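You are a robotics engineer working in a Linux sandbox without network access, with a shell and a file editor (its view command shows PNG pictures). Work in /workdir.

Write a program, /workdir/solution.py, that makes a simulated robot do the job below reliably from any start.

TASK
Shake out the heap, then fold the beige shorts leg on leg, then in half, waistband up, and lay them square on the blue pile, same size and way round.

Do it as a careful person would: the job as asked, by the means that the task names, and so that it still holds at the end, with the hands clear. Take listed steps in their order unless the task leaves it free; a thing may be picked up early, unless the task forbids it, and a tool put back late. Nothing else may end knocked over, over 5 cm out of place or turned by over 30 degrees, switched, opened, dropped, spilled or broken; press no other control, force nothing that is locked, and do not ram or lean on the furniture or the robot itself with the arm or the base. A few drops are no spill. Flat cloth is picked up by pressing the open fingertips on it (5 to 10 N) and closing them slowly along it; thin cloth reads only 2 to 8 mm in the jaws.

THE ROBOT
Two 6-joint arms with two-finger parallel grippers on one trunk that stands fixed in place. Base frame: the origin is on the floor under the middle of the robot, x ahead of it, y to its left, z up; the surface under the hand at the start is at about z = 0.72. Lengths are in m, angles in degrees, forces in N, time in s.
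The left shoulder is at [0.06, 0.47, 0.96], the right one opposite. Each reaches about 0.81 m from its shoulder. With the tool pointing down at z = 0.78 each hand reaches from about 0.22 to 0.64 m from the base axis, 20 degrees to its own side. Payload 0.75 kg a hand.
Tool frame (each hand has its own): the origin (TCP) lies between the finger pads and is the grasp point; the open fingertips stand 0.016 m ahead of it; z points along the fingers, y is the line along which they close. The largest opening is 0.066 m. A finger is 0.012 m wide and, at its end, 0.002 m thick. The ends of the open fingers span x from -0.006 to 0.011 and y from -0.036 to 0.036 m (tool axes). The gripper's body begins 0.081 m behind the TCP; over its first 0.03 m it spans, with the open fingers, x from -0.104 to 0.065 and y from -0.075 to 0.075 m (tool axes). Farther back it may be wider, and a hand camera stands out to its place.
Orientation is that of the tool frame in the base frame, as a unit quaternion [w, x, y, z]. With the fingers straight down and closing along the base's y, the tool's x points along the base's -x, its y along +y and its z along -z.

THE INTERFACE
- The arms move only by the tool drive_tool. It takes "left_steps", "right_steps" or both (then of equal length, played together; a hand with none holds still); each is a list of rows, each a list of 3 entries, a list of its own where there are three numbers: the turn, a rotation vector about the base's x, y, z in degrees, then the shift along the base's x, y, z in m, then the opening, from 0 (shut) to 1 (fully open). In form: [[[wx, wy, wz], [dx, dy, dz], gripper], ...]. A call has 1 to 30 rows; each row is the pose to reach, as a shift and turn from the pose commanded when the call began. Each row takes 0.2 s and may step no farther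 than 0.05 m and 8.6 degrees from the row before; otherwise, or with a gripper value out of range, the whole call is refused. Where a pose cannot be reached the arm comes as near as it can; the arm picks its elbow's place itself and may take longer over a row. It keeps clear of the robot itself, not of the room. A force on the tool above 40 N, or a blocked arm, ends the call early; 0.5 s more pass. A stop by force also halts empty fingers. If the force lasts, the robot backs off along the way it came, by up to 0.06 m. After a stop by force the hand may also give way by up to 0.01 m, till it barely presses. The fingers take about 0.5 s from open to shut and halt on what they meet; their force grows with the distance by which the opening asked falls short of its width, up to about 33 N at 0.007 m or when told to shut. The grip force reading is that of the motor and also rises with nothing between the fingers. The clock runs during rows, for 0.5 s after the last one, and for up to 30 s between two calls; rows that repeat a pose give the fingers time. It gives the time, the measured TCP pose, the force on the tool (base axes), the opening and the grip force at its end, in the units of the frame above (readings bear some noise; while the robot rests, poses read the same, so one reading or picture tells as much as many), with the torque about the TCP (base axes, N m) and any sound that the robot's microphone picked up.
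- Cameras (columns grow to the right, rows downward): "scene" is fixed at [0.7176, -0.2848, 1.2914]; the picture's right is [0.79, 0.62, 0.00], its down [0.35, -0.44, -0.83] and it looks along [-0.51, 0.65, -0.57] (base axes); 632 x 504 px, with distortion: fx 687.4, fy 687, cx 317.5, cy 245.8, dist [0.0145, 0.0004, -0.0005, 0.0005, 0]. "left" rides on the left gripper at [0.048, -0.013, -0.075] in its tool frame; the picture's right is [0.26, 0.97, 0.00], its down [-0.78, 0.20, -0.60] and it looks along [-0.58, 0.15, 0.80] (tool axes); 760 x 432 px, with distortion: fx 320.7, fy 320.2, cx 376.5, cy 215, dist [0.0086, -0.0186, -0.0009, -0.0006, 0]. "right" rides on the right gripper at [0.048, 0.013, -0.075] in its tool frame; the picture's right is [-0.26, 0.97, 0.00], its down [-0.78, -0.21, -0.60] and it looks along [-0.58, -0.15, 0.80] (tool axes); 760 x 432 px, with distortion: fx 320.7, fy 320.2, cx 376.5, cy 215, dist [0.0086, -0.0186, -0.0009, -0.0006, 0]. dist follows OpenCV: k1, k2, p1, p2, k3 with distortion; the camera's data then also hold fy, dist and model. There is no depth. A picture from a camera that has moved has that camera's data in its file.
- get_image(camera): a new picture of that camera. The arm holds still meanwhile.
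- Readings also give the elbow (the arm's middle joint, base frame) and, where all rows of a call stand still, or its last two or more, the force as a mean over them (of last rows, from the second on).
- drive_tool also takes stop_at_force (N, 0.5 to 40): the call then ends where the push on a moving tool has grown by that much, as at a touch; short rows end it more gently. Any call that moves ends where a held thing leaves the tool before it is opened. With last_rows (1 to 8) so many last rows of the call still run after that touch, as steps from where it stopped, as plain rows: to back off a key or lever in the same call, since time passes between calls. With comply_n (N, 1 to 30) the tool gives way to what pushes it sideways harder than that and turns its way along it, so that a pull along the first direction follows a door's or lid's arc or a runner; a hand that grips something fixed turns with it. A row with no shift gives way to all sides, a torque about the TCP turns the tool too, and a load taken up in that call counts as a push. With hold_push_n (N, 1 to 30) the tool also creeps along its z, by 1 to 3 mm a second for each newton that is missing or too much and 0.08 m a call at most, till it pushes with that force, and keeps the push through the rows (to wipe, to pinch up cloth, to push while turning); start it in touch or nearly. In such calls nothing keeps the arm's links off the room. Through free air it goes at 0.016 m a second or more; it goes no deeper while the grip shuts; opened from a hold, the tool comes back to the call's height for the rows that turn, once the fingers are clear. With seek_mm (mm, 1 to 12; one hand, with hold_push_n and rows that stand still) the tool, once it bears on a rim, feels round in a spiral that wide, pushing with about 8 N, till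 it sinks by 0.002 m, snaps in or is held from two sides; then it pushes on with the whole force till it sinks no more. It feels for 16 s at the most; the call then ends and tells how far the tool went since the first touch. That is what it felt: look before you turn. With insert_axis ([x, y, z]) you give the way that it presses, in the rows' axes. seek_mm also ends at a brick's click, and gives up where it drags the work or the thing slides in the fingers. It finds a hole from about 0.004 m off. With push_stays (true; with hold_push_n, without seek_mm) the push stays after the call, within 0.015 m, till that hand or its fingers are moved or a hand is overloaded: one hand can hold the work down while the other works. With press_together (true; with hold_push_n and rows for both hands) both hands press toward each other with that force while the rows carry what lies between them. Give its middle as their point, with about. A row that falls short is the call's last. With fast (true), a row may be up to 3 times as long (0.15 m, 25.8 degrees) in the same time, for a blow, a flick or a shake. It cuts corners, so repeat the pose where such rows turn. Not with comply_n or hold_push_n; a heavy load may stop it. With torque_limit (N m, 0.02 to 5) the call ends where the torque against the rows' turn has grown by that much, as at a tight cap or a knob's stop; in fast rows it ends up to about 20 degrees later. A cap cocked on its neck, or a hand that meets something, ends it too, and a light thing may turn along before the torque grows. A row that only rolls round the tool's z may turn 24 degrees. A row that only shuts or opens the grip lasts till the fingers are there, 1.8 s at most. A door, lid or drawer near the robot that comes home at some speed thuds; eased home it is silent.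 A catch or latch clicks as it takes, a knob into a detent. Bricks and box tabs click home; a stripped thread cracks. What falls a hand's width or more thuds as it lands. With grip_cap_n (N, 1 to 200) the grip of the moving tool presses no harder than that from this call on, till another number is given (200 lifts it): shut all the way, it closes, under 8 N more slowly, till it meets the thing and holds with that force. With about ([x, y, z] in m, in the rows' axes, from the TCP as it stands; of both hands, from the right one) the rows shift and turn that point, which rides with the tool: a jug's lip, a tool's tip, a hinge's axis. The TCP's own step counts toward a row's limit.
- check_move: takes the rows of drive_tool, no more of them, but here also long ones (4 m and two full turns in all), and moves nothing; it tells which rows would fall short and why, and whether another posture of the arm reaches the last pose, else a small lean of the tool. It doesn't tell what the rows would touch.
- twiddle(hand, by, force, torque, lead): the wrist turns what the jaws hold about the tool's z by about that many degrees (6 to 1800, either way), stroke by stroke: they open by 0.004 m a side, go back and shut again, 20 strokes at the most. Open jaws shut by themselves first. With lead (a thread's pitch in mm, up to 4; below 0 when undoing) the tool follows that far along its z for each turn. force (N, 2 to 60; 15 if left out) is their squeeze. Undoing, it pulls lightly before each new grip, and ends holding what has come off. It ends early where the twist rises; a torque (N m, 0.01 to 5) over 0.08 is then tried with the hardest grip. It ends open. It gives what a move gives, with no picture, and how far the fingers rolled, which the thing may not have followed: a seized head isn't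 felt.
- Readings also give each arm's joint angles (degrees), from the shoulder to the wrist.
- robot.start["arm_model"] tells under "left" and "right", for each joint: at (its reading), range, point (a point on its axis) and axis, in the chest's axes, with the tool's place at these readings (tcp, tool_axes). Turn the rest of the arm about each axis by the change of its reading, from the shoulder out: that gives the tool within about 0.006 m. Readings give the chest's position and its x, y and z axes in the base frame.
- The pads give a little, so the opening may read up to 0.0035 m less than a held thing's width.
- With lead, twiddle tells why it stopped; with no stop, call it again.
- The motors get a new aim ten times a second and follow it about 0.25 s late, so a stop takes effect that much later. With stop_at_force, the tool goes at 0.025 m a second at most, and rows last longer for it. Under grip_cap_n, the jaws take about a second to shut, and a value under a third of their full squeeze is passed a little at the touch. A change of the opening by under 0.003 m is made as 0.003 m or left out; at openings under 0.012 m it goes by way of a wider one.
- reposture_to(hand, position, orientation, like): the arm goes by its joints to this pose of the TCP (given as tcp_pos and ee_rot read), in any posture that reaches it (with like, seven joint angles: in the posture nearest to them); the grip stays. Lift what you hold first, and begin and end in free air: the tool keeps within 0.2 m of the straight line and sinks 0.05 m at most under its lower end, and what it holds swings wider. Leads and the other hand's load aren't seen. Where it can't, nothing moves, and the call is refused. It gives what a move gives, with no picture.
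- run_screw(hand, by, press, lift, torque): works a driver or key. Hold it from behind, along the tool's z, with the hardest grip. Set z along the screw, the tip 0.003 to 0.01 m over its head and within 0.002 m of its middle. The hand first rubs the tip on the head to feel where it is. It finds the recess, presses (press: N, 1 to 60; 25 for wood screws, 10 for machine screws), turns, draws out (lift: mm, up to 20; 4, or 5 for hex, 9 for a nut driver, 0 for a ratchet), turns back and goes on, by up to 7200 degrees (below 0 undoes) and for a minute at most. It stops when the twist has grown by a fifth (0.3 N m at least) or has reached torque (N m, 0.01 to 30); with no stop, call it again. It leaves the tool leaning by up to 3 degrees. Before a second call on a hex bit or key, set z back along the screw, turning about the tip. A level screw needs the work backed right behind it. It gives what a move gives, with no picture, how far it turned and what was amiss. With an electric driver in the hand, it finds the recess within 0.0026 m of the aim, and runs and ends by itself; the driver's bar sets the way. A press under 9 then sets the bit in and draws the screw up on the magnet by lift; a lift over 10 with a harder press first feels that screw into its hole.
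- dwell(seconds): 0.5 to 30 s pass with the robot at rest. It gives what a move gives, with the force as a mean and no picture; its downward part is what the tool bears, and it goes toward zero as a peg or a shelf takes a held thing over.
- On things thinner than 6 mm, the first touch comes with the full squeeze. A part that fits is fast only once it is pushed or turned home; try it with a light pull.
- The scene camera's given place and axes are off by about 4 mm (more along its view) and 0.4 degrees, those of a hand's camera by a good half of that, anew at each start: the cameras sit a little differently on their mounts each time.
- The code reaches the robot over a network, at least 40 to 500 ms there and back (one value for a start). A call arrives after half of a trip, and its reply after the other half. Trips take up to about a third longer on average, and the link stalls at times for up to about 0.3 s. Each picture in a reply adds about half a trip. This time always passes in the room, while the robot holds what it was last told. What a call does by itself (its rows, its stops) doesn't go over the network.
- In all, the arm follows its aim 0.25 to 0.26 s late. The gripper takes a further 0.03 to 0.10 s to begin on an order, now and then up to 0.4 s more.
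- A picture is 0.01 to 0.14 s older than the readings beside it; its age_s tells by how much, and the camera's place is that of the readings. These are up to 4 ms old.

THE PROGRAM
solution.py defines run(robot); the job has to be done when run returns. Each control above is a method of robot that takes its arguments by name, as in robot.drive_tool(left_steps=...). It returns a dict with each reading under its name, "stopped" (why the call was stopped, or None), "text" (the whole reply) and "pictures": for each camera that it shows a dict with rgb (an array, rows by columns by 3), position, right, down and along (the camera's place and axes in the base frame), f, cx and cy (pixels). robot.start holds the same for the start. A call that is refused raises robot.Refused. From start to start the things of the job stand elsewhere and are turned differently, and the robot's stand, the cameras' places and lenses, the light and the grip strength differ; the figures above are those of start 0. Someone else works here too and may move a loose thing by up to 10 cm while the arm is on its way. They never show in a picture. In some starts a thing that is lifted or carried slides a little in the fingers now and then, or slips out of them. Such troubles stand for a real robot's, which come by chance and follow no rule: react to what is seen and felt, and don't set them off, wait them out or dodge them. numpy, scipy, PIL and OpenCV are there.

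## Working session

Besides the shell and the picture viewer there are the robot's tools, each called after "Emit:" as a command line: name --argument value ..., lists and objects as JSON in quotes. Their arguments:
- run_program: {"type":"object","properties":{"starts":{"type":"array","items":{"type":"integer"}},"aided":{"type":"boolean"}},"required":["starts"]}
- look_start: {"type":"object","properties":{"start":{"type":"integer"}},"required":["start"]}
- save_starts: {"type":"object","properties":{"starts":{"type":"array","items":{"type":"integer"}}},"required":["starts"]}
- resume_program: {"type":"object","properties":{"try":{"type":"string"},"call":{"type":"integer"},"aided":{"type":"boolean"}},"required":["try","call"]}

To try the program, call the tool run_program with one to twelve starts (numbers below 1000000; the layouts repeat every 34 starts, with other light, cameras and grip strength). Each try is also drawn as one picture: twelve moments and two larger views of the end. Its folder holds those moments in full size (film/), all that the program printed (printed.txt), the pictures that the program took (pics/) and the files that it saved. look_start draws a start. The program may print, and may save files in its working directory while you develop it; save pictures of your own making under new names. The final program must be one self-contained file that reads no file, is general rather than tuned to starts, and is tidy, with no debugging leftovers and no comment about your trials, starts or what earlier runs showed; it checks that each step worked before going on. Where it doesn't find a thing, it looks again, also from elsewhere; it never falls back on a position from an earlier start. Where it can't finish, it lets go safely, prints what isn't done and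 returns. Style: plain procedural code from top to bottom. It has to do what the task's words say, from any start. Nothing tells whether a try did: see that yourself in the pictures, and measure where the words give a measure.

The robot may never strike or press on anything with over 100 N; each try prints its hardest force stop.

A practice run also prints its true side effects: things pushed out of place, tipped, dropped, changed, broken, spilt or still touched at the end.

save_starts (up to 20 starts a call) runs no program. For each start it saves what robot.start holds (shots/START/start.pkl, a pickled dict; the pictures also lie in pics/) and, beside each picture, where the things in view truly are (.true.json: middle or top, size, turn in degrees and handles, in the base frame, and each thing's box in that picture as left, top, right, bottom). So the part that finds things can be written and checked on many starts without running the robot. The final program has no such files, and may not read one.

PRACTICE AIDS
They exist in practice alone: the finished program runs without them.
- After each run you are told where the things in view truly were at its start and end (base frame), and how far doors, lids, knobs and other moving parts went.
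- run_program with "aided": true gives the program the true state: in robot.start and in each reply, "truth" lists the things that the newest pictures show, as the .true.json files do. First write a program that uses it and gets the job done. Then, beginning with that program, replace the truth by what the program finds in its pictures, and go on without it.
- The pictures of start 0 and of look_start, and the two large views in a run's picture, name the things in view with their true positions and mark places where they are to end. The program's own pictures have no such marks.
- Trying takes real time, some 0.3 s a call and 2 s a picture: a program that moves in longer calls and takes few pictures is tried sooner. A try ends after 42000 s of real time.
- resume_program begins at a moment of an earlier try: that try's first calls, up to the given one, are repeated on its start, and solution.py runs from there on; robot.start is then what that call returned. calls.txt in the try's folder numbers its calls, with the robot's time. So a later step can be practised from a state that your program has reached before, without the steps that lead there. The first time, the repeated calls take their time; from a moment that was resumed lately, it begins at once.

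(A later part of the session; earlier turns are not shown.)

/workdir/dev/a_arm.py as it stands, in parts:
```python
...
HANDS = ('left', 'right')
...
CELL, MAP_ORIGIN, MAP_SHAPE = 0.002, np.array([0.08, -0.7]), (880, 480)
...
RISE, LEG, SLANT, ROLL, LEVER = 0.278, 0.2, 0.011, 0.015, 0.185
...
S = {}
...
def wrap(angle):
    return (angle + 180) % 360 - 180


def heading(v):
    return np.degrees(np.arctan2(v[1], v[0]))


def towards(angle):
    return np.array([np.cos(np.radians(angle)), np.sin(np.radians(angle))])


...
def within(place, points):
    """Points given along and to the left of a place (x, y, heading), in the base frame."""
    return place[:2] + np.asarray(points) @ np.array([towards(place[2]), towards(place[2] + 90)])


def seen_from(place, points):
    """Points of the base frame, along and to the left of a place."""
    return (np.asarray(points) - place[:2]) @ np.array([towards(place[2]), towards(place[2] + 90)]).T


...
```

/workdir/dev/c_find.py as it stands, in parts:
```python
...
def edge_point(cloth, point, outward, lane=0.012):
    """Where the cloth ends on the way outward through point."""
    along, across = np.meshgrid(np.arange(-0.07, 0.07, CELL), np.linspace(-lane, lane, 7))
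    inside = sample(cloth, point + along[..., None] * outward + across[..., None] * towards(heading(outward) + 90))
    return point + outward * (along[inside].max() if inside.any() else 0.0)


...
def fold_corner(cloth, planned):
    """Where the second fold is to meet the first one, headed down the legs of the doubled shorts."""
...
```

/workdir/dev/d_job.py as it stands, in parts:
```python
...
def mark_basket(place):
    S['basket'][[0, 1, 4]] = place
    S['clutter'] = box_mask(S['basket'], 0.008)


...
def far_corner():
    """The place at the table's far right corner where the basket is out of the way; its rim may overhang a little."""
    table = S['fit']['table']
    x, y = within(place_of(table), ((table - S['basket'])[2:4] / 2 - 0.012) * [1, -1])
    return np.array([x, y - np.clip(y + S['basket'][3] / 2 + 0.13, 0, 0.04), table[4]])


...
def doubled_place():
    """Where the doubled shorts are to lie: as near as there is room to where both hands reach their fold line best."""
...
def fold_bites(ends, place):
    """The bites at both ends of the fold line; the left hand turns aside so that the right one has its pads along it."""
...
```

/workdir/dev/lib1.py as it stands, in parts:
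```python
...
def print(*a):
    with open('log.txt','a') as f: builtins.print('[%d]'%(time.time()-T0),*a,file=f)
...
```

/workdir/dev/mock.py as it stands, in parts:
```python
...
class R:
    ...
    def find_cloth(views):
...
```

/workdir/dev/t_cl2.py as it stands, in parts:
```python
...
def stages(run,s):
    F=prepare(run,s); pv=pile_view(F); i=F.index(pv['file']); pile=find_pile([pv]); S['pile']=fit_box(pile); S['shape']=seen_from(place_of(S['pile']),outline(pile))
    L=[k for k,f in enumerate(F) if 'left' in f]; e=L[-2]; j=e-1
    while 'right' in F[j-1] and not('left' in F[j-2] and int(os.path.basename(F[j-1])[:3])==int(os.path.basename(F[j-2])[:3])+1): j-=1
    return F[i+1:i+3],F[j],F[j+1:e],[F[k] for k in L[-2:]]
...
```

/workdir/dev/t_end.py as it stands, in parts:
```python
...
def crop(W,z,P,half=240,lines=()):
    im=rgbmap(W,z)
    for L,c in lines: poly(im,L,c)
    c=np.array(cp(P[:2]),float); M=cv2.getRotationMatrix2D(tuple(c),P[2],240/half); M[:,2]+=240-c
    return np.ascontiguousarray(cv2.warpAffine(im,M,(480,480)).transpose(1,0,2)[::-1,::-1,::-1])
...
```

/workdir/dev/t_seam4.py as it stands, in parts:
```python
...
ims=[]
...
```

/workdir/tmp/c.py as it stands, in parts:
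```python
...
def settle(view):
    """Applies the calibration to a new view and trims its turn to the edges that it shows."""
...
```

View /workdir/tmp/a.png

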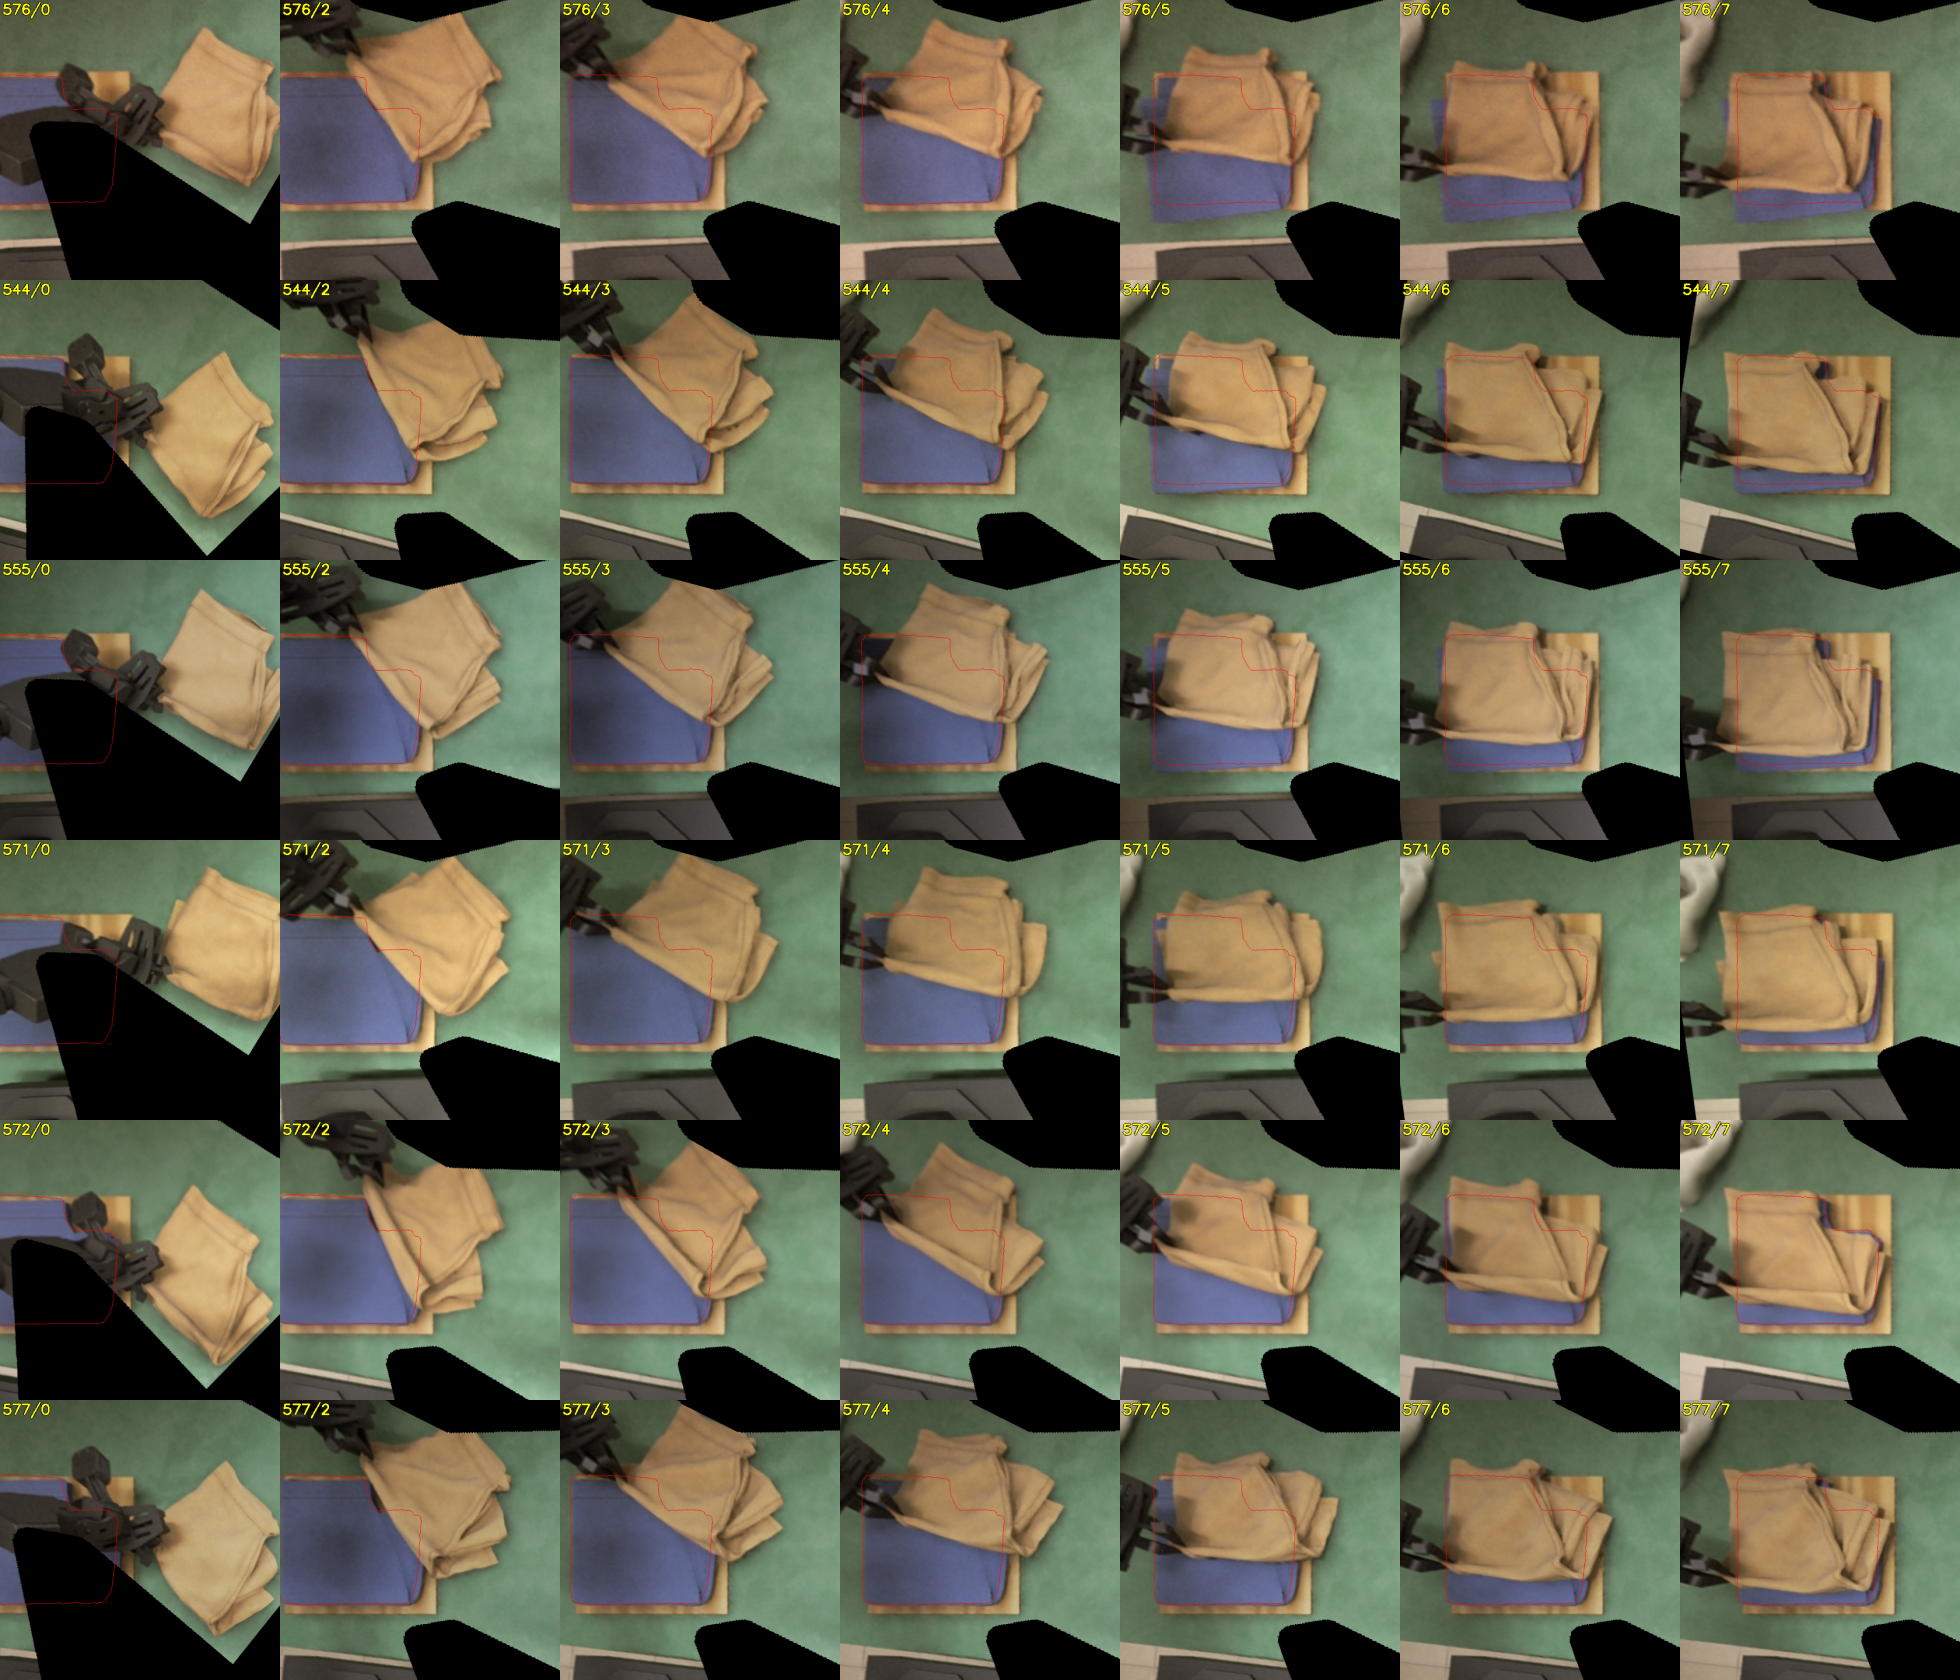

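```bash
cd /workdir/dev; for f in a_arm b_see c_find d_job; do cp $f.py ${f}_053.py; done; cat > t_wd.py <<'EOF'
from t_cl6 import *
# right-edge and left-edge excess read from the end pictures (mm), and slant used
R={544:(7,3),545:(11,0),546:(5,8),547:(0,14),548:(-13,-3),550:(5,14),551:(0,8),552:(8,8),553:(3,18),554:(26,17),555:(0,0),
556:(8,17),557:(20,22),558:(-8,15),559:(8,7),560:(25,-3),561:(2,4),562:(18,18),563:(-8,18),564:(17,10),565:(-7,14),566:(16,12),567:(2,7),
568:(0,10),569:(0,7),570:(0,12),571:(-5,0),572:(20,8),573:(-7,5),574:(5,10),575:(-8,8),576:(-15,-5),577:(20,8),578:(8,8),584:(0,-3)}
rows=[];ims=[]
for s,(r,l) in sorted(R.items(),key=lambda t:sum(t[1])+8*(t[0]>567)):
    run=51 if s<556 else 52 if s<568 else 53
    D_,fo,T,E=stages(run,s); S['clutter']=np.zeros(MAP_SHAPE,bool)
    if S['basket'] is not None: mark_basket(far_corner())
    if s==547: pass
    W=[settle(CV(f)) for f in D_]; cloth=find_cloth(W)[0]&~S['clutter']; planned=doubled_place(); place=fold_corner(cloth,planned)
    e=lambda p,a:seen_from(place,edge_point(cloth,within(place,p),towards(place[2]+a)))
    f=[e((0,.27),90)[1],e((.15,.275),90)[1],e((-.13,.24),90)[1],e((-.25,.2),90)[1],e((.2,.06),0)[0],e((.21,.24),0)[0],e((-.275,.03),180)[0],e((-.265,.16),180)[0],e((.15,0),-90)[1],place[2]/1000]
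    bites=fold_bites([within(place,e((-SLANT,0),-90)),within(place,e((SLANT,.27),90))],place)
    yaw=[wrap(2*(heading(bites[h][2].apply([-1,0,0]))-place[2]+90))/2 for h in HANDS] if bites else [0,0]
    rows.append([s,r+l+8*(s>567),*(1000*np.array(f)),*yaw]); print(np.round(rows[-1]).astype(int),flush=True)
    ims.append(lab(crop(W,.728,np.r_[within(place,(-.03,.135)),place[2]-90],290)[90:390],'%d %+d'%(s,rows[-1][1])))
A=np.array(rows); np.save('/workdir/tmp/wd.npy',A); print(np.corrcoef(A.T)[1,2:].round(2))
cv2.imwrite('/workdir/tmp/a.png',np.vstack([np.hstack([cv2.resize(i,(384,240)) for i in ims[k:k+5]]) for k in range(0,35,5)]))
EOF
python3 t_wd.py
```

```text
[ 548  -16  266  287  228  190  208  216 -267 -261   16  102  -24   10]
[ 576  -12  260  269  244  208  202  226 -277 -259   -2  107  -24    0]
[ 555    0  274  285  248  192  206  216 -261 -259   20  101  -24   10]
[ 571    3  276  285  252  208  200  226 -267 -269   12  107   -8   10]
[ 584    5  272  289  246  192  204  212 -267 -263    0   94  -48   10]
[ 561    6  284  301  252  194  164  238 -259 -263   16  105  -40    0]
[ 573    6  276  287  248  206  204  224 -259 -257    6  100  -16   10]
[ 558    7  274  303  244  188  206  222 -263 -257   10  102   -8   10]
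[ 565    7  262  281  230  180  212  216 -263 -251   16   93  -48   10]
[ 551    8  274  289  248  202  204  216 -269 -261    8  100  -24   10]
[ 575    8  282  295  256  212  198  216 -271 -267    8  103  -24    0]
[ 567    9  268  287  242  192  210  226 -271 -267   14  103  -24   10]
[ 544   10  266  285  238  204  208  222 -263 -253   10  102  -16    0]
[ 563   10  262  273  232  194  210  224 -259 -253   18   99  -24    0]
[ 545   11  270  279  240  210  208  228 -267 -269   -4  106    0   10]
[ 546   13  272  295  240  196  164  236 -259 -253   32  104  -40    0]
[ 547   14  264  259  234  190  186  228 -267 -259    6  103  -32    0]
[ 559   15  264  273  240  188  202  218 -271 -267   16  100  -24   10]
[ 569   15  268  277  236  194  200  224 -265 -269   10  103   -8   10]
[ 552   16  268  283  248  204  198  222 -269 -265    6  103  -24    0]
[ 568   18  276  299  246  194  202  216 -265 -261    8  101  -32    0]
[ 550   19  280  299  232  188  202  204 -269 -267   24   93  -40   10]
[ 570   20  268  275  250  198  200  218 -261 -259    2  108  -24    0]
[ 553   21  272  285  240  200  190  228 -251 -249   12  102  -40    0]
[ 560   22  272  289  246  196  202  224 -271 -263   10   98  -32    0]
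[ 574   23  274  299  234  190  190  214 -259 -253   24  100  -32    0]
[ 578   24  276  297  246  198  202  218 -261 -265   20   99  -24   10]
[ 556   25  268  279  238  192  174  216 -261 -261   18  104  -32    0]
[ 564   27  268  285  244  194  206  216 -269 -265   14  102  -32    0]
[ 566   28  270  285  242  192  190  232 -253 -249   12  102  -32   10]
[ 562   36  268  297  242  188  200  216 -269 -265   14  102  -24   10]
[ 572   36  272  285  246  194  206  218 -261 -259    8  103  -32    0]
[ 577   36  270  297  238  192  212  220 -257 -257   14   96  -32   10]
[ 557   42  262  281  242  196  200  220 -269 -265   10   99  -32    0]
[ 554   43  274  291  246  194  208  222 -269 -267   12  103  -24   10]
[ 0.02  0.18  0.04 -0.23 -0.04 -0.11  0.19 -0.06  0.14 -0.14 -0.19 -0.13]
```

View /workdir/tmp/a.png

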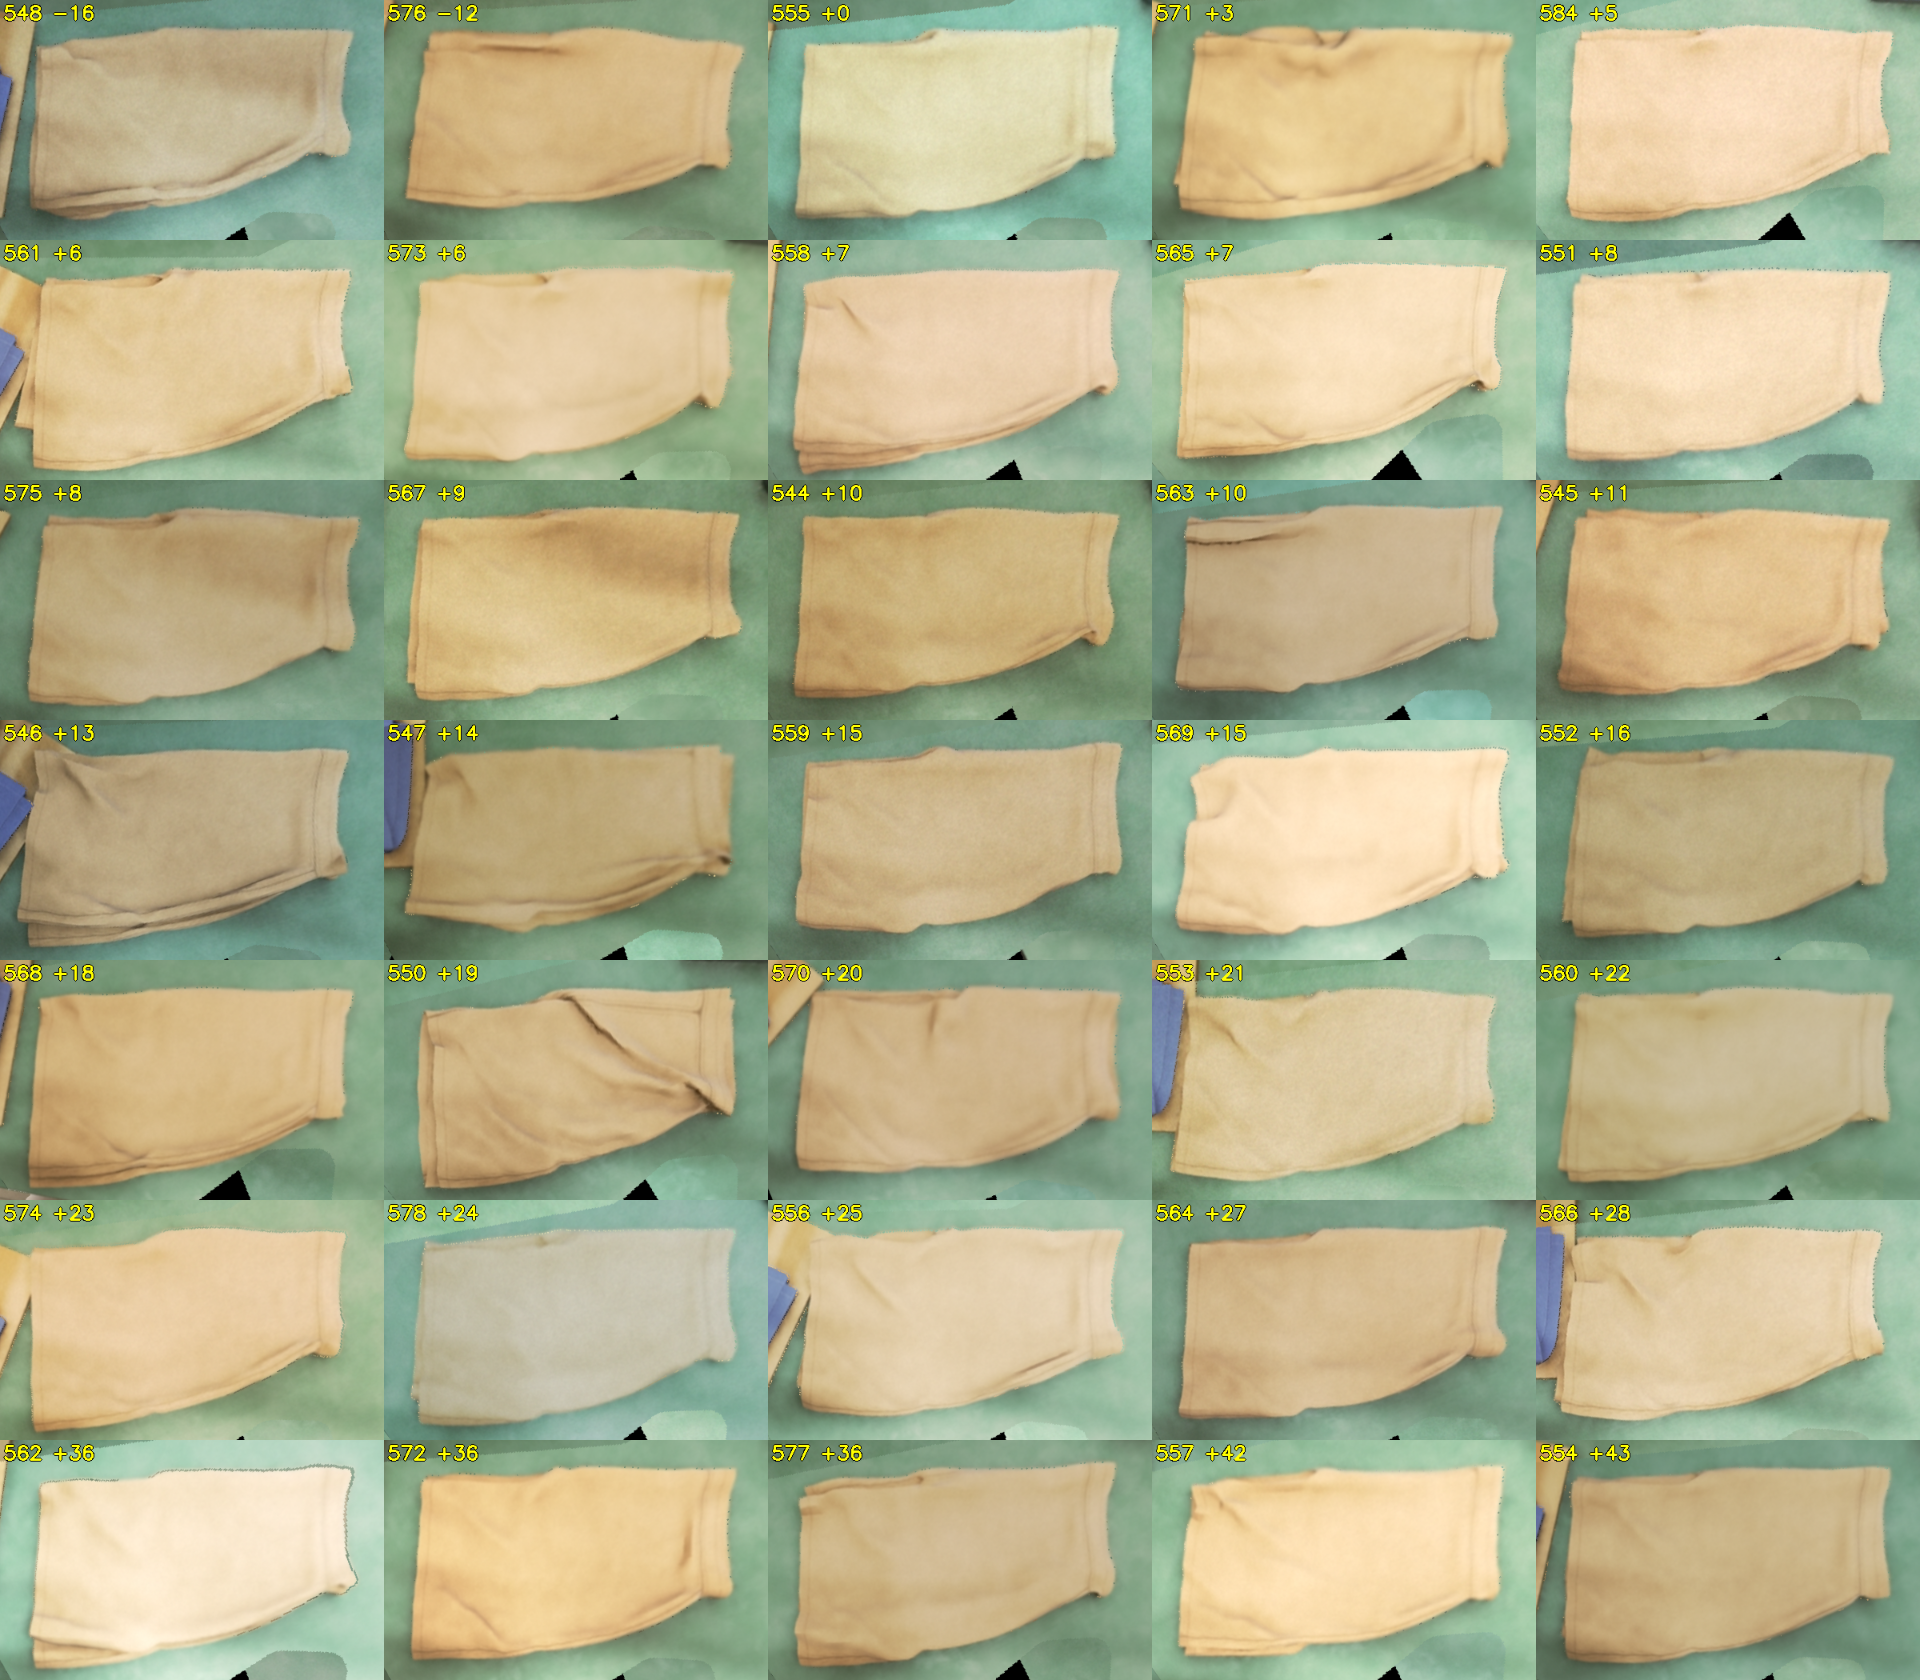

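```bash
cd /workdir; ls dev | head -200; wc -l solution.py; cmp solution.py dev/clean_053.py && echo same
```

```text
a_arm.py
a_arm_018.py
a_arm_019.py
a_arm_020.py
a_arm_021.py
a_arm_022.py
a_arm_023.py
a_arm_025.py
a_arm_026.py
a_arm_027.py
a_arm_028.py
a_arm_029.py
a_arm_030.py
a_arm_031.py
a_arm_034.py
a_arm_035.py
a_arm_047.py
a_arm_049.py
a_arm_050.py
a_arm_051.py
a_arm_052.py
a_arm_053.py
a_arm_old.py
b_see.py
b_see_025.py
b_see_026.py
b_see_027.py
b_see_028.py
b_see_029.py
b_see_030.py
b_see_031.py
b_see_034.py
b_see_035.py
b_see_047.py
b_see_049.py
b_see_050.py
b_see_051.py
b_see_052.py
b_see_053.py
brief.py
build.sh
c_find.py
c_find_019.py
c_find_020.py
c_find_021.py
c_find_022.py
c_find_023.py
c_find_025.py
c_find_026.py
c_find_027.py
c_find_028.py
c_find_029.py
c_find_030.py
c_find_031.py
c_find_034.py
c_find_035.py
c_find_047.py
c_find_049.py
c_find_050.py
c_find_051.py
c_find_052.py
c_find_053.py
cal.py
chain.py
clean.sh
clean_035.py
clean_051.py
clean_052.py
clean_053.py
d_job.py
d_job_012.py
d_job_014.py
d_job_017.py
d_job_018.py
d_job_019.py
d_job_020.py
d_job_021.py
d_job_022.py
d_job_023.py
d_job_024.py
d_job_025.py
d_job_026.py
d_job_027.py
d_job_028.py
d_job_029.py
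d_job_030.py
d_job_031.py
d_job_034.py
d_job_035.py
d_job_047.py
d_job_049.py
d_job_050.py
d_job_051.py
d_job_052.py
d_job_053.py
devlib.py
e1.py
e10.py
e11.py
e12.py
e13.py
e14.py
e15.py
e16.py
e17.py
e18.py
e19.py
e2.py
e20.py
e21.py
e22.py
e23.py
e24.py
e25.py
e26.py
e27.py
e28.py
e3.py
e33.py
e34.py
e35.py
e36.py
e36b.py
e37.py
e37b.py
e38.py
e38b.py
e39.py
e39b.py
e4.py
e40.py
e40b.py
e41.py
e41b.py
e42.py
e5.py
e6.py
e7.py
e8.py
e9.py
ed27.py
ed28.py
ed29.py
ed30.py
ed31.py
ed33.py
ed35.py
ed46.py
ed48.py
ed50.py
ed51.py
ed52.py
ed53.py
edit.py
ends035.txt
fitk.py
ids.py
lay.py
lg.sh
lib0.py
lib1.py
lib2.py
mkstate.py
mkstate2.py
mock.py
mock_v.py
show.py
states.py
t_34.py
t_arm.py
t_as.py
t_as2.py
t_b.py
t_b2.py
t_b3.py
t_base.py
t_bask.py
t_bl.py
t_blue.py
t_cal.py
t_cl.py
t_cl2.py
t_cl3.py
t_cl4.py
t_cl5.py
t_cl6.py
t_cl7.py
t_cl8.py
t_cl9.py
t_col.py
t_col2.py
t_col3.py
t_col4.py
t_corner.py
t_cw.py
t_db.py
t_dbl.py
t_dbl2.py
t_dbl3.py
t_end.py
1541 solution.py
same
```

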